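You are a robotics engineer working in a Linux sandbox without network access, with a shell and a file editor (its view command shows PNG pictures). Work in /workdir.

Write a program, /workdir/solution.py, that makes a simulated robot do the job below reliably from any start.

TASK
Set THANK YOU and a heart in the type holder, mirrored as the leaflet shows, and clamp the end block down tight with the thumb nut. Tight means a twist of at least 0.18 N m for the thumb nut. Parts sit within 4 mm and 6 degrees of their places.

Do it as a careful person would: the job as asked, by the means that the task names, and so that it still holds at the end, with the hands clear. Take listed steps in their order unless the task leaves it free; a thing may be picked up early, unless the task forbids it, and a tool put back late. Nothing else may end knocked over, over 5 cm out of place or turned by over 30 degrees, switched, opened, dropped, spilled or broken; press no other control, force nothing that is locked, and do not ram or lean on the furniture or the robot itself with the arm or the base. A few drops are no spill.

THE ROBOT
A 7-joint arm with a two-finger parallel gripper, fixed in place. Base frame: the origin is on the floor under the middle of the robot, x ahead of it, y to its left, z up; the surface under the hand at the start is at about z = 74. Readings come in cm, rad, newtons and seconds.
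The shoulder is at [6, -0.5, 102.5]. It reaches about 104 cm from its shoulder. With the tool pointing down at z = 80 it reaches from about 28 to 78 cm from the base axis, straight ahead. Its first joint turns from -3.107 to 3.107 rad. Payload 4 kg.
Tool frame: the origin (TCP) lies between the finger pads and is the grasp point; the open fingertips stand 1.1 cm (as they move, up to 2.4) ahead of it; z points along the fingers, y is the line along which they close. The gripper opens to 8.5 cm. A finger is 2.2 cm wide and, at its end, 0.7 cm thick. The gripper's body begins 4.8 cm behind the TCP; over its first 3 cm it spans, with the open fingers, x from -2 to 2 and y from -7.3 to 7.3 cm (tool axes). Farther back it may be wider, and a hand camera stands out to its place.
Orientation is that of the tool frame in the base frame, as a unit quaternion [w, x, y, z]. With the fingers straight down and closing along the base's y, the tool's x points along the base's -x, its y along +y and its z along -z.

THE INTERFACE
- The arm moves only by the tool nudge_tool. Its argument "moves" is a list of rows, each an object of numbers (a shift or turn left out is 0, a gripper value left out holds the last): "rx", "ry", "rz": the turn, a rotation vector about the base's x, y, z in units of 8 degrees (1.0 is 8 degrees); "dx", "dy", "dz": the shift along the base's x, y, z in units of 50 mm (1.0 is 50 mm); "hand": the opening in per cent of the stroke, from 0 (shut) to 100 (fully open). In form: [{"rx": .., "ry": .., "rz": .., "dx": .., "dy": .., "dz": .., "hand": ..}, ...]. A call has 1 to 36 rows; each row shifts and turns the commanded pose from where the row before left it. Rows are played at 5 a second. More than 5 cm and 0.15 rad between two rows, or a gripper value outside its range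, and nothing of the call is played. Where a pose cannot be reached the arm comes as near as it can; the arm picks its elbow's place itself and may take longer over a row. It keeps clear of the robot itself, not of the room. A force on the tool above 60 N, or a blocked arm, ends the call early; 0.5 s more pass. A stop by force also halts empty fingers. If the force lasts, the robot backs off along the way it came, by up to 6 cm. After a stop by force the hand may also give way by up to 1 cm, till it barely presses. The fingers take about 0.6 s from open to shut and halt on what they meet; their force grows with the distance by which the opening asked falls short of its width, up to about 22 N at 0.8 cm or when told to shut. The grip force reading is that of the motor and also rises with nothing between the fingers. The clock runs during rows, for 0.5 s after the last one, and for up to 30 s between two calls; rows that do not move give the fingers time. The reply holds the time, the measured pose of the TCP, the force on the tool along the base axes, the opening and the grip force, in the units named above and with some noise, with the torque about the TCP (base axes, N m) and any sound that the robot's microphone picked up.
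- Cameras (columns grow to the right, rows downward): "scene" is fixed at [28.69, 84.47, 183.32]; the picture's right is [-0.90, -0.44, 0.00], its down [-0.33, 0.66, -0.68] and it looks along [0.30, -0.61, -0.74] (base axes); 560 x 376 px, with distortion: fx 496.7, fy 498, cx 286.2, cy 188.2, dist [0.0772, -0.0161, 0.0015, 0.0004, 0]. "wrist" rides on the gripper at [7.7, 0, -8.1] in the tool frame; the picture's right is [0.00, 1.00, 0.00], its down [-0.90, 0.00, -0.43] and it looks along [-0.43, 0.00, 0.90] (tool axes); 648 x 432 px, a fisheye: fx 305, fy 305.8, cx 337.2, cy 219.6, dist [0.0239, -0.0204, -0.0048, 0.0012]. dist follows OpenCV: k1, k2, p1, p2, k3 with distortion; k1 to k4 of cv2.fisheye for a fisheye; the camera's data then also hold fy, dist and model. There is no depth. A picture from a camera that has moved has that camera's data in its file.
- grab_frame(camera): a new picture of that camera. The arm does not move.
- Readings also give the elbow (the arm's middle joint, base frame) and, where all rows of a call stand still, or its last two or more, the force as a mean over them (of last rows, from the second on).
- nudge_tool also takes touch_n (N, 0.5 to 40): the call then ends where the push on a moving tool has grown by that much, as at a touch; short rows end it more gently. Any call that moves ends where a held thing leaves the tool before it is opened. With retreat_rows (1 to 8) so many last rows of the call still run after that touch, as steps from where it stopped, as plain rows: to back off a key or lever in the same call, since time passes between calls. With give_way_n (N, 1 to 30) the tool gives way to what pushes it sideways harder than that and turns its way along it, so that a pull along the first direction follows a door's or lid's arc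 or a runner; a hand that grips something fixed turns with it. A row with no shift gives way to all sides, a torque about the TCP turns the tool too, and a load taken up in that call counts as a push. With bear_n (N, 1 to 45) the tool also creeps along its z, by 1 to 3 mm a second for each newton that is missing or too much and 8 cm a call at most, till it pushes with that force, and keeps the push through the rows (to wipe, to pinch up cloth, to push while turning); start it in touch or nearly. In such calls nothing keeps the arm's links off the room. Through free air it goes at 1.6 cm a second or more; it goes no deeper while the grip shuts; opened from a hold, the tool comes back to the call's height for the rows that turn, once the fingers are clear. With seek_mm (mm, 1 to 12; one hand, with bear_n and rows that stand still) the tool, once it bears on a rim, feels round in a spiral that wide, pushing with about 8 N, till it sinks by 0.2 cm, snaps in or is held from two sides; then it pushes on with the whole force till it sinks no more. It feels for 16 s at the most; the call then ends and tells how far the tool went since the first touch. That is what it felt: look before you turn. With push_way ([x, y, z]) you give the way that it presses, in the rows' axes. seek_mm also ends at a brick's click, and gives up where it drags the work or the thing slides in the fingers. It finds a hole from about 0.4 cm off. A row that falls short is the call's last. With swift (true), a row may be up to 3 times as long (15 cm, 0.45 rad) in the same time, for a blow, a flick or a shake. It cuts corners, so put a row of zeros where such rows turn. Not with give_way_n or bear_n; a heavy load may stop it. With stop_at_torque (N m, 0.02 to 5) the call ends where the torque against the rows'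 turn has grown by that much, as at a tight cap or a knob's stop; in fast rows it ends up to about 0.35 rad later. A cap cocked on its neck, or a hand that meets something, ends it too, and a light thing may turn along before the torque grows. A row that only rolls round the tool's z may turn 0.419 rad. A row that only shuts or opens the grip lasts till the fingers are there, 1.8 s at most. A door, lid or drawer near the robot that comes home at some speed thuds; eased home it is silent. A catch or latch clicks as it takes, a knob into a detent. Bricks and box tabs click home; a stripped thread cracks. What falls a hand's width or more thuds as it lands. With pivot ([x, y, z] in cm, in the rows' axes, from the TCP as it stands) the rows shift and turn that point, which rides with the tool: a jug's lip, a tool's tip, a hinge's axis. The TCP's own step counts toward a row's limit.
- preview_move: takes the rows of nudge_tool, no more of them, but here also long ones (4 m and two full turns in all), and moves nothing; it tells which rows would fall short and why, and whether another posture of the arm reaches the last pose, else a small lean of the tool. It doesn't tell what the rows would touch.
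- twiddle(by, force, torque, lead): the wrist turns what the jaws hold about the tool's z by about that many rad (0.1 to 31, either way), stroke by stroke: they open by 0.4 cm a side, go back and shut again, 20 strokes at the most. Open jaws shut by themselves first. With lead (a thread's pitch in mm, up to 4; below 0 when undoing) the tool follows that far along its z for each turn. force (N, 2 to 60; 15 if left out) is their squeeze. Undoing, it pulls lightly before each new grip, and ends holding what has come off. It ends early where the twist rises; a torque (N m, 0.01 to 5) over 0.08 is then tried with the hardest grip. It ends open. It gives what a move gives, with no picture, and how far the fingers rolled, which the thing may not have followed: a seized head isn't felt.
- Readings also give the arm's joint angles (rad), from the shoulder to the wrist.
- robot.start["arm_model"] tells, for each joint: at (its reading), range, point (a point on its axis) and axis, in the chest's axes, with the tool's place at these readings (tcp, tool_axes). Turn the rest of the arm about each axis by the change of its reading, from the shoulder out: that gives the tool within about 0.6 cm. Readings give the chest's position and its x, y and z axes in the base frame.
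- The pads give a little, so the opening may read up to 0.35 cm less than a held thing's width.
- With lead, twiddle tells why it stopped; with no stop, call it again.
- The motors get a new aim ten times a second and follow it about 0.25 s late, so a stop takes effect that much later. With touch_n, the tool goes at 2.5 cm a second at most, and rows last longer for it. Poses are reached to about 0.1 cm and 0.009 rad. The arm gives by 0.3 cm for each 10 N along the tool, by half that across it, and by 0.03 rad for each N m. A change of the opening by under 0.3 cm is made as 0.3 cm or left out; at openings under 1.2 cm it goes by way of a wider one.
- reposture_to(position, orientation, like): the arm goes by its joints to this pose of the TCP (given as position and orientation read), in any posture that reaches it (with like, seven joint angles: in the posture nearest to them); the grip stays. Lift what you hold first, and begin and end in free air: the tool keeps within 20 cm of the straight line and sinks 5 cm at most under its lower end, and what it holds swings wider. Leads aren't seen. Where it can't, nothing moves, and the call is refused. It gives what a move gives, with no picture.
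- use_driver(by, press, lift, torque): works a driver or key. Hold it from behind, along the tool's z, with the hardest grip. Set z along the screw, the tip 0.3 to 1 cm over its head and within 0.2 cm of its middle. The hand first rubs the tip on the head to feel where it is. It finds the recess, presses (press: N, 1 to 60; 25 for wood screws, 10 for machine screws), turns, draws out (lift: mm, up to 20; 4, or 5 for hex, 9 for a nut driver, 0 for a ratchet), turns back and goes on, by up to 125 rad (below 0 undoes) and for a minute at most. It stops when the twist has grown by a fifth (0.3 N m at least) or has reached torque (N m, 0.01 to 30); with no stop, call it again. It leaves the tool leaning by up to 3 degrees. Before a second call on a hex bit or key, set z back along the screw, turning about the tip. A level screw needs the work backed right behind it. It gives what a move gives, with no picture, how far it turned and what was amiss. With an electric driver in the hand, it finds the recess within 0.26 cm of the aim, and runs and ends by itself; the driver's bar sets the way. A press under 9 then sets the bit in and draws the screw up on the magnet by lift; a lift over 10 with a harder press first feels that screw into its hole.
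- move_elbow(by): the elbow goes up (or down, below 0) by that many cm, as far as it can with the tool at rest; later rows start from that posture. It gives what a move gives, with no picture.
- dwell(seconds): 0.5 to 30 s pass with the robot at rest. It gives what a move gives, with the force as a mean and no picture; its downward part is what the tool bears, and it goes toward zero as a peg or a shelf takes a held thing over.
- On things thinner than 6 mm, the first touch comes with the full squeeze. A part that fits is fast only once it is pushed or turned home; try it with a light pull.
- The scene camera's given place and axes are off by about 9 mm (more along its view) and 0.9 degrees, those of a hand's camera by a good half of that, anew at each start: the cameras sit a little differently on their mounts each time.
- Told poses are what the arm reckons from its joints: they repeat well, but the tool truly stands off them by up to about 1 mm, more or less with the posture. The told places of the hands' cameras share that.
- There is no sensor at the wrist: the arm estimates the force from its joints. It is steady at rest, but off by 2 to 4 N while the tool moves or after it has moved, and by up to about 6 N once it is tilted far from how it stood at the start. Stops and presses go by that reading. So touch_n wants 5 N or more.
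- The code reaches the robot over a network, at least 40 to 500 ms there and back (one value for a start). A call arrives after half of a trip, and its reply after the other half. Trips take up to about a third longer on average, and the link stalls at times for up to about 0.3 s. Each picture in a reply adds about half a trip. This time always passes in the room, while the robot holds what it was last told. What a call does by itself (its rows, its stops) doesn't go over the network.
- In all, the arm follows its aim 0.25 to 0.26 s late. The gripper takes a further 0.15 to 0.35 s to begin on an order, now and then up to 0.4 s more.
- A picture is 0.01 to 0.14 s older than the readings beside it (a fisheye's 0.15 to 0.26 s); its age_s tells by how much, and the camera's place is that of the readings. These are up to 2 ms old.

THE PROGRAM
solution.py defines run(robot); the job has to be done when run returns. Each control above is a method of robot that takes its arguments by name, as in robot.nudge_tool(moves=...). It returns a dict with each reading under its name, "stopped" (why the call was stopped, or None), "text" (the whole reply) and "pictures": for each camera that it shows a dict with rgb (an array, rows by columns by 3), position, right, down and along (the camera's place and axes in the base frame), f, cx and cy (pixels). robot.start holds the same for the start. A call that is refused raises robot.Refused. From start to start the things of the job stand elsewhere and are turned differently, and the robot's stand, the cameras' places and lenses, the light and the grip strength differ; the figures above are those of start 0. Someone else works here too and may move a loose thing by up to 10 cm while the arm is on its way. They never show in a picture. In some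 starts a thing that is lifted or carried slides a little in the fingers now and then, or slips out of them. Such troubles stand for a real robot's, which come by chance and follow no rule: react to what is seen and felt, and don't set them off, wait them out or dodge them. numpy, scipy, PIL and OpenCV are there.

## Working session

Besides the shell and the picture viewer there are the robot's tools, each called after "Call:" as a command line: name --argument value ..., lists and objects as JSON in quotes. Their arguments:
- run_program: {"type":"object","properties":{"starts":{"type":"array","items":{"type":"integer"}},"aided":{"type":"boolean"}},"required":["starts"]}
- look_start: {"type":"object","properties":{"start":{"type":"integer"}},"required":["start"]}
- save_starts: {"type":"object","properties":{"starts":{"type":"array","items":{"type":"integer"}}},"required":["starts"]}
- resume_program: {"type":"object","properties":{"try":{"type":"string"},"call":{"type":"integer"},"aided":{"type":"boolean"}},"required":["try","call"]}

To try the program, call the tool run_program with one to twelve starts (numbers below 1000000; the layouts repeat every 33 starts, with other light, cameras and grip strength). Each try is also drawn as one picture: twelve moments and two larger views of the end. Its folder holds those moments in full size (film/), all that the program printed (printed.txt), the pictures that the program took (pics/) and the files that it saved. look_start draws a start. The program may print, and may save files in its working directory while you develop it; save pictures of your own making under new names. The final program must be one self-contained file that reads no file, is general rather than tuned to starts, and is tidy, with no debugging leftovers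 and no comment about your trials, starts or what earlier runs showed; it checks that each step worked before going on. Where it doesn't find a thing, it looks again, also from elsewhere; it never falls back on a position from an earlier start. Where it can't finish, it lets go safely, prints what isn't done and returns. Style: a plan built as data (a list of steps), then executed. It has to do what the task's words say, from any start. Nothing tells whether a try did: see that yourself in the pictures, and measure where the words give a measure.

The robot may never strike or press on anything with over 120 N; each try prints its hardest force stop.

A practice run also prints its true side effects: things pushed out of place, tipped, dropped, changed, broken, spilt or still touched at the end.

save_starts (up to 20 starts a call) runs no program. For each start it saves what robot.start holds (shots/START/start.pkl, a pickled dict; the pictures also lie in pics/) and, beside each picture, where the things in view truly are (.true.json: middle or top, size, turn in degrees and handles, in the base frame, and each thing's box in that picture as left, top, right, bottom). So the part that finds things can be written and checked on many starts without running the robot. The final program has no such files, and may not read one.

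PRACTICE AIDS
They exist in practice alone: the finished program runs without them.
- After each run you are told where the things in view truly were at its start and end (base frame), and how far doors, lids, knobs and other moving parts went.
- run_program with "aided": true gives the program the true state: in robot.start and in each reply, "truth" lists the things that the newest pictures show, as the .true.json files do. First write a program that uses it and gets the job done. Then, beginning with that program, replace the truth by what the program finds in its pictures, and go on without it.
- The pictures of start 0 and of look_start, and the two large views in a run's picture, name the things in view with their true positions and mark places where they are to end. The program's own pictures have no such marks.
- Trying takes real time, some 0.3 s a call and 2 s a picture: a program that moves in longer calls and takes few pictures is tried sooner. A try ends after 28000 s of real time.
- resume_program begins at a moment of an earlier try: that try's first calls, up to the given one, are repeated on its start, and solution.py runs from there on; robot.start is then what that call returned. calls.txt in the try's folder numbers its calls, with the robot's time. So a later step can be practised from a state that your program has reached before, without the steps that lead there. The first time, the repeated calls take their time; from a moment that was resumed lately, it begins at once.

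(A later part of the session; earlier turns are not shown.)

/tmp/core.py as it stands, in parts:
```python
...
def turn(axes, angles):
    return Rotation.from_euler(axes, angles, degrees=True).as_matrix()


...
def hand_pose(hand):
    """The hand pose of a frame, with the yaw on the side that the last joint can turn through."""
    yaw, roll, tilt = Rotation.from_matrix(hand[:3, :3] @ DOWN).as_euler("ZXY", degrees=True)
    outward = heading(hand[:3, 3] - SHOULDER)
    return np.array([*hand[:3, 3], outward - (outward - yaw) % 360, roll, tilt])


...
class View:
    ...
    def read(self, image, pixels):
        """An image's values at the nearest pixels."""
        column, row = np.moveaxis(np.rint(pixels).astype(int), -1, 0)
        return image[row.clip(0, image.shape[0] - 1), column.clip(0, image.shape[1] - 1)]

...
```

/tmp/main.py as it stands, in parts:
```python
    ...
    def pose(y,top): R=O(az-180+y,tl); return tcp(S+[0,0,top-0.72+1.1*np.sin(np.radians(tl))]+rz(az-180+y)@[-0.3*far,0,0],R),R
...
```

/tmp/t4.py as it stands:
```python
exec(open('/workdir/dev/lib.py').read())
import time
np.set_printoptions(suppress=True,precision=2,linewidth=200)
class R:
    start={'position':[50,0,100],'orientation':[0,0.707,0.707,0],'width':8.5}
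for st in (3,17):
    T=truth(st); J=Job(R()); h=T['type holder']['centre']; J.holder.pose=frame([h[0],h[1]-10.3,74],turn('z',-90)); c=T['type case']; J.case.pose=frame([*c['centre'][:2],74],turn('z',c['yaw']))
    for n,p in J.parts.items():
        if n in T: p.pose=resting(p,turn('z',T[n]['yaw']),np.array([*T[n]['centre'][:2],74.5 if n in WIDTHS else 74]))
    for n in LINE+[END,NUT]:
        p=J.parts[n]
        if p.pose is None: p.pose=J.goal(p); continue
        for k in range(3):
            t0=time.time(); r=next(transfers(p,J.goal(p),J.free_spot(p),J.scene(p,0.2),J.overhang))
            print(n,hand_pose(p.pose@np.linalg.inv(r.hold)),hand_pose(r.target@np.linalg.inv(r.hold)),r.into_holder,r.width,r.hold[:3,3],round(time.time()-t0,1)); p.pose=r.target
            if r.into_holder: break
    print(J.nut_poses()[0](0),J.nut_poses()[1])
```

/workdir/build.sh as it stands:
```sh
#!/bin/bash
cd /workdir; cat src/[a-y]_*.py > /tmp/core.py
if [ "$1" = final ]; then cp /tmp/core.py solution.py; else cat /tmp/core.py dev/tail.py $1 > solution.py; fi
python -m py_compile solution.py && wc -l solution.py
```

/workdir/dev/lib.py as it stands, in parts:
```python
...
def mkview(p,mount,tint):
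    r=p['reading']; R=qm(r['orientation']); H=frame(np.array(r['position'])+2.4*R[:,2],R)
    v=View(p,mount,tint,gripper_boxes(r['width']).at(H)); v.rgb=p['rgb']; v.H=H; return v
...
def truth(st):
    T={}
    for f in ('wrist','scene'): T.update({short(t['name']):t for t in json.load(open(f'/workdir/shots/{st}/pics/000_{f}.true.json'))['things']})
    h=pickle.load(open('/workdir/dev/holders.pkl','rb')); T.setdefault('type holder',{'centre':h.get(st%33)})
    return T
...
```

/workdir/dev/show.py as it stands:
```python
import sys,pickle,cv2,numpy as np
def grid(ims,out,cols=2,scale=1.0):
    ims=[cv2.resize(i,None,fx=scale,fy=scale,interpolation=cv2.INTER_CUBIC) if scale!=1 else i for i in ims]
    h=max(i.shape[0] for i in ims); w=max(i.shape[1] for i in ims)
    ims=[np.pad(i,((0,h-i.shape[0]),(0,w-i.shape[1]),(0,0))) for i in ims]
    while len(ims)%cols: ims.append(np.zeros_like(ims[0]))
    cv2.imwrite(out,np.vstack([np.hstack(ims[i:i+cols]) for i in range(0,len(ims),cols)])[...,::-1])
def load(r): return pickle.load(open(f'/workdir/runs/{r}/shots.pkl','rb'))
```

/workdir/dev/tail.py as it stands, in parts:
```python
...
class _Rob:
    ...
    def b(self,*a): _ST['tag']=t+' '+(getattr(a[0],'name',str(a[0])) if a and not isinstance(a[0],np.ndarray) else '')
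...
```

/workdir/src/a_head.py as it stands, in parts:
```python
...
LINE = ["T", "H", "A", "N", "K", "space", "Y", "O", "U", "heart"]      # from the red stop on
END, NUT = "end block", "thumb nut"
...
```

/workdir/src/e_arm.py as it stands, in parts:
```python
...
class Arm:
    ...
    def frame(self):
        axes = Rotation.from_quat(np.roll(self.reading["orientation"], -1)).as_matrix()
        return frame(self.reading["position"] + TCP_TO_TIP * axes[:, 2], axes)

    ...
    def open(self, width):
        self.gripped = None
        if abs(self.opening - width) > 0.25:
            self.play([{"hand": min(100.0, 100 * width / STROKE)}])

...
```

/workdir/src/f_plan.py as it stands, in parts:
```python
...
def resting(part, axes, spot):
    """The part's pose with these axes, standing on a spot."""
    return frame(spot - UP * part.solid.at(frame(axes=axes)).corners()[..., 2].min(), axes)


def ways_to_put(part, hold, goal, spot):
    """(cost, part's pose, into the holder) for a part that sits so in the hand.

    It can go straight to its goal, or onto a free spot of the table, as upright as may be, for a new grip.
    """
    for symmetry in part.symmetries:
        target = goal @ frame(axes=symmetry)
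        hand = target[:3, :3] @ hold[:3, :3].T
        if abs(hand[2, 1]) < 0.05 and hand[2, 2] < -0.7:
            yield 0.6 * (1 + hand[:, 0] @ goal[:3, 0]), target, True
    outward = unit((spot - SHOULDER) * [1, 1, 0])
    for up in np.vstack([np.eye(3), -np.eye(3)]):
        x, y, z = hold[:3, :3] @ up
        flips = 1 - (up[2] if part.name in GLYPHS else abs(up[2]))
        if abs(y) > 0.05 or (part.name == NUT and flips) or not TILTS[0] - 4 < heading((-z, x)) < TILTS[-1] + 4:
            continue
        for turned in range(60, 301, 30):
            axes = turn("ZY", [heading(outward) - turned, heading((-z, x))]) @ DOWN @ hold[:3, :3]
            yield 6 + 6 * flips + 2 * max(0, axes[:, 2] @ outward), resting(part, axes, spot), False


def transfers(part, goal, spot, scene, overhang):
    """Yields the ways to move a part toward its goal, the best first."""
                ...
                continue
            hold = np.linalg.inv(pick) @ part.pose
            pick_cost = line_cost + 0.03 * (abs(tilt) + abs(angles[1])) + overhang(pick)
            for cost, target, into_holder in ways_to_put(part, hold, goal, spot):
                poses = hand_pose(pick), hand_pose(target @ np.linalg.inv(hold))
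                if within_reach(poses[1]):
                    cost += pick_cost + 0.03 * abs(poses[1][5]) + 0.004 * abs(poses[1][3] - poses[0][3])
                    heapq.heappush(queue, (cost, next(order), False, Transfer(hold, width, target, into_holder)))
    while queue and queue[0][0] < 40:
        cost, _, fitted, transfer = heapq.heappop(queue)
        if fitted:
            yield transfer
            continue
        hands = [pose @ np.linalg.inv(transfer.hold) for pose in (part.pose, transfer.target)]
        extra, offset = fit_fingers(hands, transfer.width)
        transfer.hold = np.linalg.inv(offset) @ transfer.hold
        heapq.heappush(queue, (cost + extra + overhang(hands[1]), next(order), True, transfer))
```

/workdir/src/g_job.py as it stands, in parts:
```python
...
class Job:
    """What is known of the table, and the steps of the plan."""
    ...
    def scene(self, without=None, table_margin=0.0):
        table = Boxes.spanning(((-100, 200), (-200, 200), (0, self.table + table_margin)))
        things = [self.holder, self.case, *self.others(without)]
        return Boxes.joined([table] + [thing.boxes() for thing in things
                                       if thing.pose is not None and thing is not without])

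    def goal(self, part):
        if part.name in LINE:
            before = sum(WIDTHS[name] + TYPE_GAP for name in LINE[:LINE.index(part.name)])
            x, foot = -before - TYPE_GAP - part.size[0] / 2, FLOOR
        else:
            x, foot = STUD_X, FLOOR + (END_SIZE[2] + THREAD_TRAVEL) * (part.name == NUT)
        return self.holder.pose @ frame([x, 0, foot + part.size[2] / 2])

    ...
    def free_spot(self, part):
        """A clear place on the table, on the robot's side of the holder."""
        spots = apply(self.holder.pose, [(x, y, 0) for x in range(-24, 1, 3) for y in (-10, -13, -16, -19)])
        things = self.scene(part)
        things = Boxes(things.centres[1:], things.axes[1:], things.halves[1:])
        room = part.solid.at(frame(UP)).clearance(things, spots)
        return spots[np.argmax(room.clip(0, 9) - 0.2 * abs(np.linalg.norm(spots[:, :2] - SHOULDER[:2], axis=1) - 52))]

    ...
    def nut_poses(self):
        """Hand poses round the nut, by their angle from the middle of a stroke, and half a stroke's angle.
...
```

```bash
cd /workdir && cat src/g_job.py
```

```text
# ----------------------------------------------------------------------------------------- job

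class Job:
    """What is known of the table, and the steps of the plan."""

    def __init__(self, robot):
        self.arm = Arm(robot)
        self.mount, self.tint, self.table = np.zeros(6), None, TABLE_GUESS
        self.holder, self.case = make_holder(), make_case()
        self.parts = {name: make_part(name) for name in (*WIDTHS, END, NUT)}
        self.overview = []
        self.carried = None     # the part in the hand and how it sits there

    # What stands where.

    def others(self, part):
        return [other for other in self.parts.values() if other is not part and other.pose is not None]

    def scene(self, without=None, table_margin=0.0):
        table = Boxes.spanning(((-100, 200), (-200, 200), (0, self.table + table_margin)))
        things = [self.holder, self.case, *self.others(without)]
        return Boxes.joined([table] + [thing.boxes() for thing in things
                                       if thing.pose is not None and thing is not without])

    def goal(self, part):
        if part.name in LINE:
            before = sum(WIDTHS[name] + TYPE_GAP for name in LINE[:LINE.index(part.name)])
            x, foot = -before - TYPE_GAP - part.size[0] / 2, FLOOR
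        else:
            x, foot = STUD_X, FLOOR + (END_SIZE[2] + THREAD_TRAVEL) * (part.name == NUT)
        return self.holder.pose @ frame([x, 0, foot + part.size[2] / 2])

    def in_place(self, part, tolerance=0.2):
        if part.pose is None:
            return False
        error = np.linalg.inv(self.goal(part)) @ part.pose
        x, y, z = error[:3, 3]
        if part.name == NUT:
            return np.hypot(x, y) < 0.3 and -THREAD_TRAVEL - 0.3 < z < 0.3 and abs(error[2, 2]) > 0.99
        return (np.hypot(x, y) < tolerance and abs(z) < 0.3
                and min(angle_between(error, symmetry) for symmetry in part.symmetries) < 5)

    def overhang(self, hand):
        """How far the hand would reach past the things, to where the leaflet leans back behind them."""
        things = [thing for thing in (self.holder, self.case, *self.parts.values()) if thing.pose is not None
                  and (thing is self.holder or abs(thing.centre[1] - hand[1, 3]) < 14)]
        corners = hand_boxes(4.0).at(hand).corners()
        limit = max([60] + [thing.centre[0] for thing in things]) + 6.5 + 0.5 * (corners[..., 2] - self.table)
        return max(0, (corners[..., 0] - limit).max())

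    def free_spot(self, part):
        """A clear place on the table, on the robot's side of the holder."""
        spots = apply(self.holder.pose, [(x, y, 0) for x in range(-24, 1, 3) for y in (-10, -13, -16, -19)])
        things = self.scene(part)
        things = Boxes(things.centres[1:], things.axes[1:], things.halves[1:])
        room = part.solid.at(frame(UP)).clearance(things, spots)
        return spots[np.argmax(room.clip(0, 9) - 0.2 * abs(np.linalg.norm(spots[:, :2] - SHOULDER[:2], axis=1) - 52))]

    # Getting about and looking.

    def cruise(self, end, step=3.5):
        """Goes up, and across to over a hand pose, just high enough to clear everything on the way."""
        start, boxes, part, margin = self.arm.pose, hand_boxes(self.arm.opening), None, 1.5
        if self.carried:
            (part, hold), margin = self.carried, 0.7
            boxes = Boxes.joined([boxes, part.solid.at(hold)])
        scene, heights = self.scene(part), self.table + np.arange(0, 16, 0.2)
        height = end[2]
        for pose in np.linspace(start, end, 2 + int(max(abs(end - start)[:2].sum(), abs(end - start)[3:].sum() / 8))):
            room = boxes.at(hand_frame(pose * [1, 1, 0, 1, 1, 1])).clearance(scene, heights[:, None] * UP)
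            height = max(height, heights[room < margin].max(initial=0) + 0.2)
        path = [lifted(start, max(0, height - start[2])), lifted(end, height - end[2])]
        self.arm.move(path, step, rest=1)

    def look(self):
        picture = self.arm.robot.grab_frame(camera="wrist")["pictures"]["wrist"]
        if self.tint is None:
            self.tint = table_tint(picture["rgb"])
        return View(picture, self.mount, self.tint, gripper_boxes(self.arm.opening).at(self.arm.frame))

    def look_at(self, target, turned, tilt=0, distance=19, slant=12):
        """A view of a point, with the hand's yaw that far round from outward, or from as near to that as it gets."""
        outward = unit((target - SHOULDER) * [1, 1, 0])
        sight = CAMERA + turn("y", -slant) @ UP * distance
        for pull, lean in sorted(itertools.product(range(30), (0, 10, -10, 20, 30, 40, 50)),
                                 key=lambda option: option[0] + 0.12 * abs(option[1])):
            pose = np.r_[target - pull * outward, heading(outward) - turned, 0, tilt + lean]
            pose[:3] -= hand_frame(pose)[:3, :3] @ sight
            pose[2] = max(pose[2], self.table + 6.5)
            if within_reach(pose) and not self.overhang(hand_frame(pose)):
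                self.cruise(pose)
                break
        return self.look()

    def sweep(self, again=False):
        """Views of the whole table; when asked again, from other places."""
        views = []
        self.arm.open(STROKE)
        for y in (46, 30, 14, -2, -18) if again else (40, 24, 8, -8, -24):
            self.cruise(np.array([49, y, self.table + 19, -260, 0, 0] if again else [54, y, self.table + 22, -90, 0, 0]))
            views.append(self.look())
        return views

    def table_grid(self, height, step):
        return plane_grid(frame([64, 12, self.table + height]), 30, 50, step)

    # Finding things.

    def survey_case(self):
        self.arm.go_home()
        self.look()
        for again in (False, True):
            self.overview += self.sweep(again)
            for patch in patches(self.overview, WOOD, self.table_grid(0.7, 0.25), 0.25, (25, 13.5))[:3]:
                if self.calibrate(frame([*patch[:2, 3], self.table], patch[:3, :3])):
                    return
        raise Failed("the type case with its letters wasn't found")

    def calibrate(self, case):
        """Reads the glyphs in the case from all round, which gives the camera's mount and the table's height too."""
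        face = CASE_FLOOR + TYPE_HEIGHT + RELIEF
        self.case.pose = case
        self.arm.open(STROKE)
        views = [self.look_at(apply(case, face * UP), *viewpoint) for viewpoint in (
            (70, 0, 23), (110, 25, 19), (150, 0, 16), (190, 0, 23), (230, -20, 21), (290, 0, 17), (260, 25, 23))]
        tops = [case @ frame(face * UP, turn("z", spin)) for spin in (0, 180)]
        readings = [[read_type(view, top) for view in views] for top in tops]
        way = np.argmax([sum(score - 0.75 for found in way for _, score in found.values()) for way in readings])
        sightings = []
        for name in GLYPHS:
            seen = [(view, found[name][0]) for view, found in zip(views, readings[way]) if name in found]
            middle = np.median([place for _, place in seen] or [np.zeros(3)], axis=0)
            seen = [(view, name, view.project(place), middle) for view, place in seen
                    if np.linalg.norm(place - middle) < 2.2]
            sightings += seen if len(seen) >= 3 else []
        if len(sightings) < 35:
            self.case.pose = None
            return False
        mount, height, places, _ = adjust_mount(sightings, self.mount, self.table + face)
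        top = frame((TYPE_HEIGHT / 2 + RELIEF) * UP)
        starts = {name: frame([*place, height], tops[way][:3, :3]) @ np.linalg.inv(top) for name, place in places.items()}
        for i, (view, name, _, _) in enumerate(sightings):
            pose, _ = fit_edges(self.parts[name], starts[name], [view], self.scene(), [0.3, 0.3, 0, 0, 0, 4])
            sightings[i] = view, name, view.project((pose @ top)[:3, 3]), (pose @ top)[:3, 3]
        self.mount, height, places, misfit = adjust_mount(sightings, mount, self.table + face)
        self.table = height - face
        for view in self.overview:
            view.remount(self.mount)
        self.case.pose = frame([*case[:2, 3], self.table], tops[way][:3, :3])
        self.read_case(views)
        return misfit < 0.6

    def read_case(self, views):
        """Finds the case, and the blocks that stand in it, in views from nearby."""
        grid = plane_grid(frame(self.case.centre + 0.9 * UP), 28, 28, 0.15)
        for patch in patches(views, WOOD, grid, 0.15, (25, 13.5))[:1]:
            spin = 0 if patch[:3, 0] @ self.case.pose[:3, 0] > 0 else 180
            self.case.pose = frame([*patch[:2, 3], self.table], patch[:3, :3] @ turn("z", spin))
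        top = self.case.pose @ frame((CASE_FLOOR + TYPE_HEIGHT + RELIEF) * UP)
        readings = [item for view in views for item in read_type(view, top).items()]
        blocks = [part for part in self.parts.values() if part.name in WIDTHS
                  and not (part.name in LINE and self.holder.pose is not None and self.in_place(part, 0.4))]
        for part in blocks:
            part.pose = None
        for name, (place, _) in sorted(readings, key=lambda item: -item[1][1]):
            part = self.parts[name]
            if part in blocks and part.pose is None:
                part.pose = frame(place - (TYPE_HEIGHT / 2 + RELIEF) * UP, top[:3, :3])
                if not self.track(part, views):
                    part.pose = None
        if self.parts["space"].pose is None:
            self.spot(self.parts["space"], views, plane_grid(self.case.pose @ frame(1.5 * UP), 13, 8, 0.3))

    def survey_holder(self):
        for again in (False, True):
            if again:
                self.overview += self.sweep(again)
            for stop in patches(self.overview, RED, self.table_grid(2.3, 0.15), 0.15, (1.6, 4.4))[:3]:
                yaw = channel_yaw(self.overview, stop[:3, 3] - 0.5 * UP)
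                self.holder.pose = frame([*stop[:2, 3], self.table], turn("z", yaw)) @ frame([-0.7, 0, 0])
                self.arm.open(STROKE)
                views = [self.look_at(apply(self.holder.pose, [x, 0, RAIL_TOP]), turned, distance=17)
                         for x, turned in ((0, 220), (-2, 100), (-10, 110), (-19, 120), (-19, 200))]
                self.holder.pose, support = fit_edges(self.holder, self.holder.pose, views, self.scene(self.holder),
                                                      [0.3, 0.3, 0, 0, 0, 1])
                if support > 0.5:
                    for name in (END, NUT):
                        self.spot(self.parts[name], self.overview + views, self.table_grid(0.8, 0.3))
                    return
                self.holder.pose = None
        raise Failed("the type holder wasn't found")

    def track(self, part, views):
        """Corrects a part's pose by a little; says whether the views show it there."""
        flat = abs(part.pose[2, :3]).max() > 0.9995
        spread = [0.3, 0.3, 0, 0, 0, 5] if flat else [0.1, 0.1, 0.1, 2, 2, 2]
        scene = self.scene(part)
        pose, support = fit_edges(part, part.pose, views, scene, spread)
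        likeness = Evidence(part, views, [], scene).likeness(pose[None])[0] if support else 0
        seen = support > 0.55 and support + likeness > 0.7
        if seen:
            part.pose = pose
        return seen

    def spot(self, part, views, grid):
        """Searches the views for a part, however it lies, over a grid; says whether it is there."""
        evidence = Evidence(part, views, self.others(part), self.scene(part))
        spots = evidence.spots(grid, 0.3, 3) + evidence.spots(grid + 2.5 * UP, 0.3, 1)
        score, pose = max(map(evidence.best_pose, spots), key=lambda result: result[0], default=(0, None))
        if score > 1.05:
            part.pose = pose
        return score > 1.05

    def search(self, part, place):
        """Looks for a part from all round a place, and once more from nearer if it lies aside."""
        self.arm.open(STROKE)
        for _ in range(2):
            place = np.array([*place[:2], self.table + 1.5])
            rounds = (60, 135, 215, 295) if self.arm.pose[3] > heading(place - SHOULDER) - 180 else (295, 215, 135, 60)
            views = [self.look_at(place, turned, distance=20, slant=27) for turned in rounds]
            nearby = [other for other in self.others(part) if np.linalg.norm(other.centre - place) < 10]
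            gone = [other for other in nearby if not self.track(other, views) and other.name in GLYPHS]
            if len(gone) >= max(2, 0.6 * len(nearby)) and np.linalg.norm(place - self.case.centre) < 15:
                self.read_case(views)
            if not self.spot(part, views, plane_grid(frame(place - 0.5 * UP), 14, 14, 0.3)):
                return False
            if np.linalg.norm((part.centre - place)[:2]) < 4:
                break
            place = part.centre
        return True

    def find(self, part):
        """Looks for a part where it was last, then over the whole table."""
        if part.pose is not None and self.search(part, part.centre):
            return
        for again in (False, True):
            evidence = Evidence(part, self.sweep(again), self.others(part), self.scene(part))
            if any(self.search(part, spot) for spot in evidence.spots(self.table_grid(1.0, 0.3), 0.3, 4)):
                return
        raise Failed(f"the {part.name} wasn't found")

    # Moving parts.

    def place(self, name):
        """Brings a part to its place in the holder, by as many grips as it takes."""
        part, lost, misses = self.parts[name], self.parts[name].pose is None, 0
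        for _ in range(12):
            try:
                if lost:
                    self.find(part)
                    lost = False
                if self.in_place(part):
                    return
                transfer = self.choose(part, misses)
                if self.pick(part, transfer):
                    self.put(part, transfer)
                    lost = not (self.track(part, [self.look()]) and self.in_place(part))
            except Missed:
                self.let_go()
                lost, misses = True, misses + 1
                if misses % 3 == 0:
                    self.arm.go_home()
        raise Failed(f"the {name} wouldn't go to its place")

    def choose(self, part, misses):
        """The best way to move a part that the arm can follow; after repeated misses, another one."""
        ways = transfers(part, self.goal(part), self.free_spot(part), self.scene(part, 0.2), self.overhang)
        usable = []
        for transfer in itertools.islice(ways, 40):
            pick, put = (hand_pose(pose @ np.linalg.inv(transfer.hold)) for pose in (part.pose, transfer.target))
            if self.arm.can_follow([lifted(pick, 4), pick, lifted(pick, 4), lifted(put, 4), put]):
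                usable.append(transfer)
                if len(usable) >= misses:
                    break
        if not usable:
            raise Missed(f"no way to grip the {part.name}")
        return usable[-1]

    def pick(self, part, transfer):
        """Grips a part, after a last look at it. Gives False if it has shifted, so that the grip needs new thought."""
        def grip_pose(back=0.0):
            pose = hand_pose(part.pose @ np.linalg.inv(transfer.hold))
            return pose + np.r_[turn("ZX", pose[3:5]) @ UP * back, 0, 0, 0]

        expected = part.centre.copy()
        self.arm.open(transfer.width + FINGER_PLAY)
        self.cruise(grip_pose(4.0))
        if not self.track(part, [self.look()]):
            raise Missed(f"the {part.name} isn't where it was")
        if np.linalg.norm(part.centre - expected) > 0.5:
            return False
        self.arm.move([grip_pose(3.0), grip_pose()], 0.45, touch_n=8)
        if not self.arm.grip(transfer.width):
            raise Missed(f"the fingers didn't meet the {part.name}")
        self.carried = part, transfer.hold
        self.check_hold(self.look(), [0.15, 0.05, 0.08, 0, 0.5, 0], (0,))
        return True

    def check_hold(self, view, spread, slides):
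        """Measures how the carried part sits between the fingers, where it may have slid."""
        part, hold = self.carried
        level = turn("z", self.arm.pose[3])
        fits = [fit_edges(part, frame(-slide * UP) @ self.arm.frame @ hold, [view], self.scene(part), spread, level,
                          (4, 3, 2, 2)) for slide in slides]
        pose, support = fits[np.argmax([support - 0.1 * slide for (_, support), slide in zip(fits, slides)])]
        if support > 0.45:
            self.carried = part, np.linalg.inv(self.arm.frame) @ pose

    def put(self, part, transfer):
        """Carries the held part to its target, lowers it by feel, and lets go."""
        def hand_at(shift):
            target = self.holder.pose @ frame(shift) @ local
            return hand_pose(target @ np.linalg.inv(self.carried[1]))

        local = np.linalg.inv(self.holder.pose) @ transfer.target
        typeset = transfer.into_holder and part.name in LINE
        depth = (RAIL_TOP if typeset else STUD_TOP) - (local[2, 3] - part.size[2] / 2) if transfer.into_holder else 0.6
        aims = [(-0.35, 0), (-0.4, 0.1), (-0.4, -0.1), (-0.6, 0), (-0.5, 0.2), (-0.5, -0.2)] if typeset else (
            [(0, 0)] + oval(0.09, 0.09, count=6) + oval(0.18, 0.18, count=8))
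        for x, y in aims:
            self.cruise(hand_at([x, y, depth + 0.5]), 1.3)
            view = self.look()
            self.check_hold(view, [0.06, 0.06, 0.3, 0, 2.5, 0], (0, 0.3, 0.6))
            if transfer.into_holder:
                self.refit_holder(view, part)
            over = hand_at([x, y, 0])
            seat = over[2]
            over = self.arm.move_exactly(lifted(over, max(self.arm.pose[2] - seat - 0.3, depth + 0.3)), 0.5)
            self.arm.feel([lifted(over, seat - 0.1 - over[2])], 0.12, touch_n=6)
            if self.arm.frame[2, 3] - seat < min(0.6 * depth, 1.0) or not transfer.into_holder:
                break
        else:
            raise Missed(f"the {part.name} doesn't go in")
        if typeset:
            self.arm.feel([np.r_[hand_at([0, y, 0])[:2], self.arm.pose[2:]]], 0.08, touch_n=7)
        self.release(self.holder.pose @ local, transfer.width)

    def refit_holder(self, view, carried):
        """Takes out the arm's small error in this posture, by the holder as it looks from here."""
        blockers = Boxes.joined([self.scene(self.holder), carried.solid.at(self.arm.frame @ self.carried[1])])
        pose, support = fit_edges(self.holder, self.holder.pose, [view], blockers, [0.03, 0.05, 0, 0, 0, 0.02],
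                                  self.holder.pose[:3, :3], (3, 3, 2))
        if support > 0.5:
            self.holder.pose = pose

    def release(self, pose, width):
        self.carried[0].pose, self.carried = pose, None
        self.arm.open(width + FINGER_PLAY)
        self.arm.move([lifted(self.arm.pose, 4.5)], 1.0, rest=1)

    def let_go(self):
        """Leaves the hand empty and clear: a part still in it is set down on the table."""
        try:
            if self.carried and self.arm.gripped:
                part, hold = self.carried
                pose = resting(part, (self.arm.frame @ hold)[:3, :3], self.free_spot(part))
                down = hand_pose(pose @ np.linalg.inv(hold))
                self.cruise(lifted(down, 1.5), 1.3)
                self.arm.feel([lifted(down, -0.3)], 0.15, touch_n=6)
                return self.release(pose, self.arm.opening)
        except Missed:
            pass
        if self.carried:
            part, hold = self.carried
            part.pose, self.carried = self.arm.frame @ hold, None
        self.arm.open(self.arm.opening + 0.6 if self.arm.opening > 0.5 else 0)
        self.arm.feel([lifted(self.arm.pose, max(0.5, self.table + 8 - self.arm.pose[2]))], 1.0)

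    def check(self, names):
        """Looks along the holder at the parts that are set. Till the end block is on, it mends what is amiss."""
        self.arm.open(STROKE)
        views = [self.look_at(apply(self.holder.pose, [x, 0, 3]), 120, distance=17, slant=20) for x in (-4, -11, -18)]
        parts = [self.parts[name] for name in names]
        amiss = [part for part in parts if not (self.track(part, views) and self.in_place(part, 0.3))]
        if amiss and END in names:
            raise Failed("not seen in place: " + ", ".join(part.name for part in amiss))
        for part in amiss:
            self.find(part)
            self.place(part.name)

    # The thumb nut.

    def nut_poses(self):
        """Hand poses round the nut, by their angle from the middle of a stroke, and half a stroke's angle.

        The fingertips pass just over the type. Where the stud is far off, the hand leans and strokes are short.
        """
        stud = apply(self.holder.pose, [STUD_X, 0, FLOOR + TYPE_HEIGHT + RELIEF + 0.15])

        def pose_at(angle, lean):
            pose = np.r_[stud, heading(stud - SHOULDER) - 180 + angle, 0, lean]
            pose[:3] += hand_frame(pose)[:3, 0] * min(lean / 25, 0.5) + 1.1 * np.sin(np.radians(lean)) * UP * 0
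            pose[2] = stud[2] + 1.1 * np.sin(np.radians(lean))
            return pose

        for lean in range(0, 41, 2):
            for half in (75, 45, 30):
                if all(within_reach(pose_at(angle, lean)) for angle in (-half, 0, half)):
                    return lambda angle: pose_at(angle, lean), half
        raise Failed("the stud is out of reach")

    def tighten(self):
        """Runs the nut down stroke by stroke, and on in short steps till it takes the twist aimed at."""
        pose_at, half = self.nut_poses()
        nut, width = self.parts[NUT], 2 * NUT_RADIUS

        def arc(start, end):
            return [pose_at(angle) for angle in np.linspace(start, end, 1 + int(np.ceil(abs(end - start) / 5)))[1:]]

        self.arm.open(width + 1.0)
        self.cruise(lifted(pose_at(half), 2.5))
        self.arm.move([pose_at(half)], 0.4, touch_n=8)
        idle, twists, turned = [], [], 0
        while turned < 9 * 360:
            angle, seated = half, False
            try:
                if not self.arm.grip(width):
                    raise Failed("the thumb nut isn't on the stud")
                while angle > -half + 4 and not (seated and len(twists) % 4 == 0):
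                    if seated or twists[-1:] > [0.1]:
                        self.arm.feel(arc(angle, angle - 5), 1.0)
                    else:
                        self.arm.feel(arc(angle, -half), 1.0, stop_at_torque=0.25)
                    reached = self.arm.pose[3] - pose_at(0)[3]
                    turned, angle = turned + max(angle - reached, 3), reached
                    if turned < 4 * 360:
                        idle.append(self.arm.twist(3))
                        continue
                    twist = self.arm.twist(4) - np.mean(idle)
                    if twist > 0.1:
                        twist = (twist + 2 * (self.arm.twist(9) - np.mean(idle))) / 3
                    twists.append(twist)
                    seated = twist > 0.1
                    if twist > TWIST_AIM:
                        break
            except Missed:
                turned += 10
            self.arm.open(width + 1.0)
            if max(twists, default=0) > TWIST_AIM or sum(twist > TIGHT for twist in twists) >= 8:
                break
            self.arm.move([pose_at(angle)] + arc(angle, half), 1.0)
        self.arm.move([lifted(self.arm.pose, 4.5)], 1.0)
        nut.pose = self.goal(nut) @ frame(-THREAD_TRAVEL * UP)
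        if max(twists, default=0) < TIGHT:
            raise Failed("the thumb nut didn't come tight")


def run(robot):
    job = Job(robot)
    for number, (_, step, arguments) in enumerate(PLAN):
        try:
            getattr(job, step)(*arguments)
        except (Failed, Missed, robot.Refused) as trouble:
            print(f"Stopped: {trouble}.\nNot done:", "; ".join(title for title, _, _ in PLAN[number:]))
            job.let_go()
            return
    job.arm.feel([lifted(job.arm.pose, 4)], 2.0)
    print("The line is set and the thumb nut is tight.")
```

```bash
cd /workdir && python - <<'E'
s=open('/tmp/t4.py').read()
s=s.replace("c=T['type case'];","c=T.get('type case') or T['U'];")
open('/tmp/t4.py','w').write(s)
E
time python /tmp/t4.py
```

```text
T [ 73.63  -5.6   75.45 -94.     0.     0.  ] [ 73.    23.16  76.15 -90.     0.     0.  ] True 2.4 [-0.5   0.   -0.05] 0.2
H [ 65.03  -0.5   75.45 -94.     0.     0.  ] [ 73.    24.72  76.15 -90.     0.     0.  ] True 2.4 [-0.4   0.   -0.05] 0.3
A [ 70.13   8.41  75.6  -94.     0.     7.5 ] [ 73.    26.65  76.3  -90.     0.     7.5 ] True 2.4 [-0.42  0.    0.05] 0.2
N [ 65.64   8.81  75.62 -94.     0.     7.5 ] [ 73.    28.66  76.32 -90.     0.     7.5 ] True 2.4 [-0.52  0.    0.05] 0.3
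K [ 74.34   3.71  75.63 -94.     0.     7.5 ] [ 73.    30.52  76.33 -90.     0.     7.5 ] True 2.4 [-0.62  0.    0.05] 0.2
space [ 69.27  -4.84  75.71 -94.     0.    15.  ] [ 73.    32.29  76.41 -90.     0.    15.  ] True 2.4 [-1.  0.  0.] 0.4
Y [ 65.35   4.4   75.73 -94.     0.    15.  ] [ 73.    33.39  76.43 -90.     0.    15.  ] True 2.4 [-0.74  0.    0.04] 0.2
O [ 74.64   8.28  75.81 -94.     0.    15.  ] [ 73.    35.08  76.51 -90.     0.    15.  ] True 2.4 [-0.64  0.    0.14] 0.2
U [ 69.56  -0.33  75.9  -94.     0.    22.5 ] [ 73.    37.23  76.6  -90.     0.    22.5 ] True 2.4 [-0.96  0.    0.04] 0.2
heart [ 73.35 -10.05  75.92 -94.     0.    22.5 ] [ 73.    38.97  76.62 -90.     0.    22.5 ] True 2.4 [-0.76 -0.    0.14] 0.1
end block [  61.9   37.5   74.4 -189.     0.     0. ] [  54.     21.9    74.4  -184.98    0.      0.  ] False 3.4 [-0.   0.  -0.4] 1.7
end block [  54.     21.9    74.4  -184.98    0.      0.  ] [  54.     21.9    74.4  -184.98    0.      0.  ] False 3.4 [ 0.   0.  -0.4] 1.7
end block [  54.     21.9    74.4  -184.98    0.      0.  ] [  54.     21.9    74.4  -184.98    0.      0.  ] False 3.4 [ 0.   0.  -0.4] 1.7
thumb nut [  80.97   35.21   74.79 -138.      0.     22.5 ] [  73.38   42.01   78.19 -120.      0.     22.5 ] True 2.62 [-0.7 -0.  -0.3] 0.7
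[  73.41   41.6    77.95 -148.01    0.     16.  ] 30
T [  75.49  -19.14   75.45 -112.      0.      0.  ] [ 73.     8.16  76.15 -90.     0.     0.  ] True 2.4 [-0.5   0.   -0.05] 0.1
H [  68.75  -11.63   75.45 -112.      0.      0.  ] [ 73.     9.72  76.15 -90.     0.     0.  ] True 2.4 [-0.4   0.   -0.05] 0.3
A [  76.31   -4.82   75.45 -112.      0.      0.  ] [ 73.    11.54  76.15 -90.     0.     0.  ] True 2.4 [-0.3   0.   -0.05] 0.2
N [  72.15   -3.13   75.45 -112.      0.      0.  ] [ 73.    13.55  76.15 -90.     0.     0.  ] True 2.4 [-0.4   0.   -0.05] 0.3
K [  79.    -10.36   75.76 -112.      0.     15.  ] [ 73.    15.71  76.46 -90.     0.    15.  ] True 2.4 [-0.84  0.    0.04] 0.2
space [  71.36  -17.25   75.45 -112.      0.      0.  ] [ 73.    17.02  76.15 -90.     0.     0.  ] True 2.4 [-0.7  0.   0. ] 0.4
Y [  70.49   -7.24   75.45 -112.      0.      0.  ] [ 73.    18.18  76.15 -90.     0.     0.  ] True 2.4 [-0.5   0.   -0.05] 0.2
O [  80.68   -6.11   75.96 -112.      0.     22.5 ] [ 73.    20.24  76.66 -90.     0.    22.5 ] True 2.4 [-0.86 -0.    0.14] 0.2
U [  72.95  -13.33   75.45 -112.      0.      0.  ] [ 73.    21.76  76.15 -90.     0.     0.  ] True 2.4 [-0.4   0.   -0.05] 0.2
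heart [  73.57  -23.71   75.45 -112.      0.      0.  ] [ 73.    23.52  76.15 -90.     0.     0.  ] True 2.4 [-0.2   0.   -0.05] 0.2
end block [  79.4   37.3   74.8 -144.     0.    22.5] [  57.      9.9    74.8  -108.47    0.     22.5 ] False 3.4 [0. 0. 0.] 0.2
end block [ 57.04   9.89  75.1  -18.47   0.     7.5 ] [ 73.    26.31  76.3  -90.     0.     7.5 ] True 2.4 [0.  0.  0.3] 0.4
thumb nut [  84.79   43.77   75.05 -136.      0.     37.5 ] [  73.41   27.06   78.45 -120.      0.     37.5 ] True 2.62 [-0.8  0.  -0.3] 0.2
[  73.07   26.38   77.69 -158.16    0.      2.  ] 45
real	0m11.787s
user	0m9.069s
sys	0m2.593s
```

```bash
cd /workdir && cat > /tmp/t5.py <<'E'
exec(open('/workdir/dev/lib.py').read())
import time
np.set_printoptions(suppress=True,precision=2,linewidth=200)
src=open('/workdir/src/f_plan.py').read().replace("            yield transfer\n","            transfer.cost=cost; yield transfer\n").replace("yield 6 + 6","yield 20 + 6")
exec(src)
class R:
    start={'position':[50,0,100],'orientation':[0,0.707,0.707,0],'width':8.5}
for st in range(33):
    T=truth(st); J=Job(R()); h=T['type holder']['centre']
    if h is None or END not in T or NUT not in T: print(st,'--'); continue
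    J.holder.pose=frame([h[0],h[1]-10.3,74],turn('z',-90))
    for n,p in J.parts.items():
        if n in LINE: p.pose=J.goal(p)
        elif n in (END,NUT): p.pose=resting(p,turn('z',T[n]['yaw']),np.array([*T[n]['centre'][:2],74]))
    out=[]
    for n in [END,NUT]:
        p=J.parts[n]
        for k in range(3):
            r=next(transfers(p,J.goal(p),J.free_spot(p),J.scene(p,0.2),J.overhang),None)
            if r is None: out.append('NONE'); break
            a=hand_pose(p.pose@np.linalg.inv(r.hold)); b=hand_pose(r.target@np.linalg.inv(r.hold))
            out.append(f"{n[:3]} {a[:2].round()} y{a[3]:.0f}>{b[3]:.0f} t{a[5]:.0f} z{b[2]:.1f} c{r.cost:.1f}"); p.pose=r.target
            if r.into_holder: break
    print(st,J.goal(p)[:2,3].round(),' | '.join(out),J.nut_poses()[0](0)[5],J.nut_poses()[1])
E
time python /tmp/t5.py
```

```text
0 [68. 26.] end [76. 27.] y-159>-147 t8 z74.5 c21.8 | end [49. 28.] y-57>-90 t0 z76.2 c3.9 | thu [74. 38.] y-118>-105 t15 z78.0 c2.2 0.0 75
1 [73. 36.] end [78. 45.] y-163>-217 t30 z74.9 c23.9 | end [54. 20.] y-307>-90 t22 z76.6 c8.9 | thu [66. 39.] y-93>-105 t15 z78.0 c2.2 12.0 30
2 [73. 26.] end [83. 13.] y-195>-90 t15 z76.4 c7.1 | thu [84. 40.] y-133>-120 t30 z78.3 c3.3 2.0 45
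3 [73. 41.] end [62. 38.] y-99>-90 t30 z76.7 c9.4 | thu [81. 35.] y-138>-120 t22 z78.2 c2.8 16.0 30
4 [63. 26.] end [79. 12.] y-53>-90 t-15 z76.4 c6.8 | thu [57. 39.] y-86>-90 t0 z77.8 c0.8 0.0 75
5 [63. 26.] end [51. 17.] y-62>-90 t0 z76.2 c3.9 | thu [51. 33.] y-84>-90 t0 z77.8 c0.8 0.0 75
6 [63. 31.] end [52. 23.] y-40>-90 t0 z76.2 c4.0 | thu [72. 40.] y-117>-105 t15 z78.0 c2.2 0.0 75
7 [68. 26.] end [55. 22.] y-8>-90 t0 z76.2 c4.1 | thu [76. 18.] y-84>-90 t8 z77.9 c1.4 0.0 75
8 [68. 36.] end [56. 39.] y-82>-90 t8 z76.3 c5.0 | thu [68. 55.] y-110>-105 t22 z78.2 c2.7 2.0 45
9 [73. 26.] end [83. 38.] y-159>-90 t30 z76.7 c9.6 | thu [79. -1.] y-100>-90 t7 z77.9 c1.5 2.0 45
10 [68. 31.] end [51. 20.] y-74>-90 t0 z76.2 c3.9 | thu [71. 48.] y-156>-120 t15 z78.0 c2.3 0.0 75
11 [68. 31.] end [77. 44.] y-158>-90 t22 z76.6 c8.3 | thu [81. 37.] y-137>-120 t22 z78.2 c2.8 0.0 75
12 [63. 36.] end [77. 46.] y-135>-77 t30 z74.9 c23.9 | end [44. 35.] y-167>-90 t0 z76.2 c4.1 | thu [71. 21.] y-91>-90 t0 z77.8 c0.8 0.0 75
13 [73. 31.] end [61. 43.] y-169>-90 t15 z76.4 c7.0 | thu [72. 43.] y-125>-120 t15 z78.0 c2.2 6.0 30
14 [68. 26.] end [58. 42.] y-157>-90 t0 z76.2 c4.1 | thu [76. 21.] y-115>-105 t7 z77.9 c1.5 0.0 75
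15 [63. 26.] end [53. 22.] y-156>-90 t0 z76.2 c4.1 | thu [70. 31.] y-73>-75 t0 z77.8 c0.8 0.0 75
16 [63. 26.] end [70. 35.] y-174>-90 t8 z76.3 c5.3 | thu [54. 26.] y-78>-75 t0 z77.8 c0.8 0.0 75
17 [73. 26.] end [79. 37.] y-144>-108 t23 z74.8 c23.2 | end [57. 10.] y-18>-90 t8 z76.3 c5.2 | thu [85. 44.] y-136>-120 t38 z78.4 c3.8 2.0 45
18 [73. 26.] end [79. 34.] y-201>-90 t30 z76.7 c9.8 | thu [64. 16.] y-94>-90 t7 z77.9 c1.4 2.0 45
19 [68. 41.] end [76. 59.] y-134>-90 t37 z76.8 c10.2 | thu [62. 54.] y-88>-90 t15 z78.0 c2.1 8.0 45
20 [73. 36.] end [84. 32.] y-163>-217 t22 z74.8 c23.3 | end [54. 20.] y-307>-90 t22 z76.6 c8.9 | thu [79. 58.] y-170>-217 t53 z75.2 c24.7 | thu [54. 20.] y-97>-105 t15 z78.0 c2.2 12.0 30
21 [73. 26.] end [80.  9.] y-212>-90 t8 z76.3 c5.4 | thu [82. 17.] y-143>-120 t15 z78.0 c2.3 2.0 45
22 [73. 36.] end [62. 37.] y-94>-90 t22 z76.6 c8.1 | thu [65. 29.] y-107>-105 t15 z78.0 c2.1 12.0 30
23 [63. 21.] end [45.  8.] y-77>-90 t0 z76.2 c3.9 | thu [49. 28.] y-96>-90 t0 z77.8 c0.8 0.0 75
24 [68. 31.] end [47. 36.] y-174>-90 t0 z76.2 c4.1 | thu [76. 25.] y-125>-120 t7 z77.9 c1.5 0.0 75
25 [68. 41.] end [80. 50.] y-150>-177 t37 z75.0 c24.4 | end [49. 28.] y-87>-90 t15 z76.4 c6.7 | thu [65. 51.] y-113>-105 t15 z78.0 c2.2 8.0 45
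26 [63. 36.] end [45. 18.] y-153>-90 t0 z76.2 c4.1 | thu [71. 34.] y-105>-105 t7 z77.9 c1.4 0.0 75
27 [63. 21.] end [71. 14.] y-121>-90 t0 z76.2 c3.9 | thu [48. 14.] y-88>-90 t0 z77.8 c0.8 0.0 75
28 [63. 36.] end [54. 37.] y-143>-90 t0 z76.2 c4.0 | thu [71. 35.] y-116>-105 t8 z77.9 c1.5 0.0 75
29 [63. 36.] end [54. 33.] y-176>-90 t0 z76.2 c4.2 | thu [71. 19.] y-75>-75 t0 z77.8 c0.8 0.0 75
30 [73. 31.] end [66. 32.] y-175>-90 t15 z76.4 c7.0 | thu [81. 28.] y-160>-120 t15 z78.0 c2.4 6.0 30
31 [63. 36.] end [53. 32.] y-25>-90 t0 z76.2 c4.1 | thu [65. 48.] y-100>-105 t15 z78.0 c2.2 0.0 75
32 [63. 26.] end [74. 25.] y-137>-90 t8 z76.3 c5.1 | thu [52. 10.] y-97>-90 t0 z77.8 c0.8 0.0 75
real	0m58.762s
user	0m44.966s
sys	0m11.927s
```

```bash
cd /workdir && sed -i 's/yield 6 + 6 \* flips/yield 14 + 6 * flips/; s/queue\[0\]\[0\] < 40/queue[0][0] < 48/' src/f_plan.py && sed -i 's/ + 1.1 \* np.sin(np.radians(lean)) \* UP \* 0//' src/g_job.py && ./build.sh
```

```text
1393 solution.py
```

Call:
run_program --starts '[0,3]' --aided true

```text
start 0: the program ran to its end; ended at 1461 s after 998 calls; force stops 0; side effects: none; picture: runs/011_start0/film.png
truly, at the start (base frame, cm): letter t block middle [73.1, -18.8, 75.7], turned -68.0 degrees; letter h block middle [63.0, -18.0, 75.7], turned -68.0 degrees; letter a block middle [63.7, -7.7, 75.7], turned -68.0 degrees; letter n block middle [59.5, -9.4, 75.7], turned -68.0 degrees; letter k block middle [69.6, -10.3, 75.7], turned -68.0 degrees; blank space block middle [69.0, -20.5, 75.4], turned -68.0 degrees; letter y block middle [61.3, -13.7, 75.7], turned -68.0 degrees; letter o block middle [67.9, -6.0, 75.7], turned -68.0 degrees; letter u block middle [67.2, -16.2, 75.7], turned -68.0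 degrees; heart type block middle [74.9, -23.0, 75.7], turned -68.0 degrees; end block middle [76.4, 26.7, 74.8], turned 111.0 degrees; thumb nut middle [73.7, 37.9, 74.8], turned 2.0 degrees; letter v block middle [65.5, -12.0, 75.7], turned -68.0 degrees; type case middle [67.2, -16.2, 74.4], turned -68.0 degrees; letter l block middle [70.7, -24.7, 75.7], turned -68.0 degrees; letter e block middle [71.4, -14.5, 75.7], turned -68.0 degrees
truly, at the end (base frame, cm): letter t block middle [68.0, 7.7, 76.4], turned -90.0 degrees; letter h block middle [68.0, 9.4, 76.4], turned -90.0 degrees; letter a block middle [68.0, 11.2, 76.4], turned -90.0 degrees; letter n block middle [68.0, 13.1, 76.4], turned -90.0 degrees; letter k block middle [68.1, 14.9, 76.4], turned -90.0 degrees; blank space block middle [68.1, 16.3, 76.2], turned -91.0 degrees; letter y block middle [68.0, 17.8, 76.4], turned -90.0 degrees; letter o block middle [68.1, 19.6, 76.4], turned -90.0 degrees; letter u block middle [68.1, 21.5, 76.4], turned -90.0 degrees; heart type block middle [68.1, 23.5, 76.4], turned -90.0 degrees; end block middle [68.2, 26.5, 76.0], turned 90.0 degrees; thumb nut middle [68.1, 26.4, 77.6], turned -16.0 degrees; type holder middle [68.1, 17.2, 76.0], turned -90.0 degrees; leaflet middle [94.6, 25.7, 87.3], turned -94.0 degrees; letter v block middle [65.5, -12.0, 75.7], turned -68.0 degrees; letter e block middle [71.4, -14.5, 75.7], turned -68.0 degrees
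The line is set and the thumb nut is tight.

start 3: the program ran to its end; ended at 103 s after 58 calls; force stops 0; side effects: none; picture: runs/011_start3/film.png
truly, at the start (base frame, cm): letter t block middle [73.6, -6.1, 75.7], turned -94.0 degrees; letter h block middle [65.0, -0.9, 75.7], turned -94.0 degrees; letter a block middle [70.1, 8.0, 75.7], turned -94.0 degrees; letter n block middle [65.6, 8.3, 75.7], turned -94.0 degrees; letter k block middle [74.3, 3.1, 75.7], turned -94.0 degrees; blank space block middle [69.2, -5.8, 75.4], turned -94.0 degrees; letter y block middle [65.3, 3.7, 75.7], turned -94.0 degrees; letter o block middle [74.6, 7.7, 75.7], turned -94.0 degrees; letter u block middle [69.5, -1.2, 75.7], turned -94.0 degrees; heart type block middle [73.3, -10.7, 75.7], turned -94.0 degrees; end block middle [61.9, 37.5, 74.8], turned -99.0 degrees; thumb nut middle [80.4, 34.7, 74.8], turned -108.0 degrees
truly, at the end (base frame, cm): letter t block middle [73.6, -6.1, 75.7], turned -94.0 degrees; letter h block middle [65.0, -0.9, 75.7], turned -94.0 degrees; letter a block middle [70.1, 8.0, 75.7], turned -94.0 degrees; letter n block middle [65.6, 8.3, 75.7], turned -94.0 degrees; letter k block middle [74.3, 3.1, 75.7], turned -94.0 degrees; blank space block middle [69.2, -5.8, 75.4], turned -94.0 degrees; letter y block middle [65.3, 3.7, 75.7], turned -94.0 degrees; letter o block middle [74.6, 7.7, 75.7], turned -94.0 degrees; letter u block middle [69.5, -1.2, 75.7], turned -94.0 degrees; heart type block middle [73.3, -10.7, 75.7], turned -94.0 degrees; end block middle [61.9, 37.5, 74.8], turned -99.0 degrees; thumb nut middle [80.4, 34.7, 74.8], turned -108.0 degrees; type holder middle [73.0,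 32.2, 76.0], turned -90.0 degrees; leaflet middle [96.0, 38.6, 87.3], turned -92.0 degrees; letter v block middle [69.8, 3.4, 75.7], turned -94.0 degrees; type case middle [69.5, -1.2, 74.4], turned -94.0 degrees
Stopped: the type holder wasn't found.
Not done: find the type holder; set the T block; set the H block; set the A block; set the N block; set the K block; set the space block; set the Y block; set the O block; set the U block; set the heart block; check the line of type; put the end block over the stud; put the thumb nut on the stud; tighten the thumb nut; check the finished holder
```

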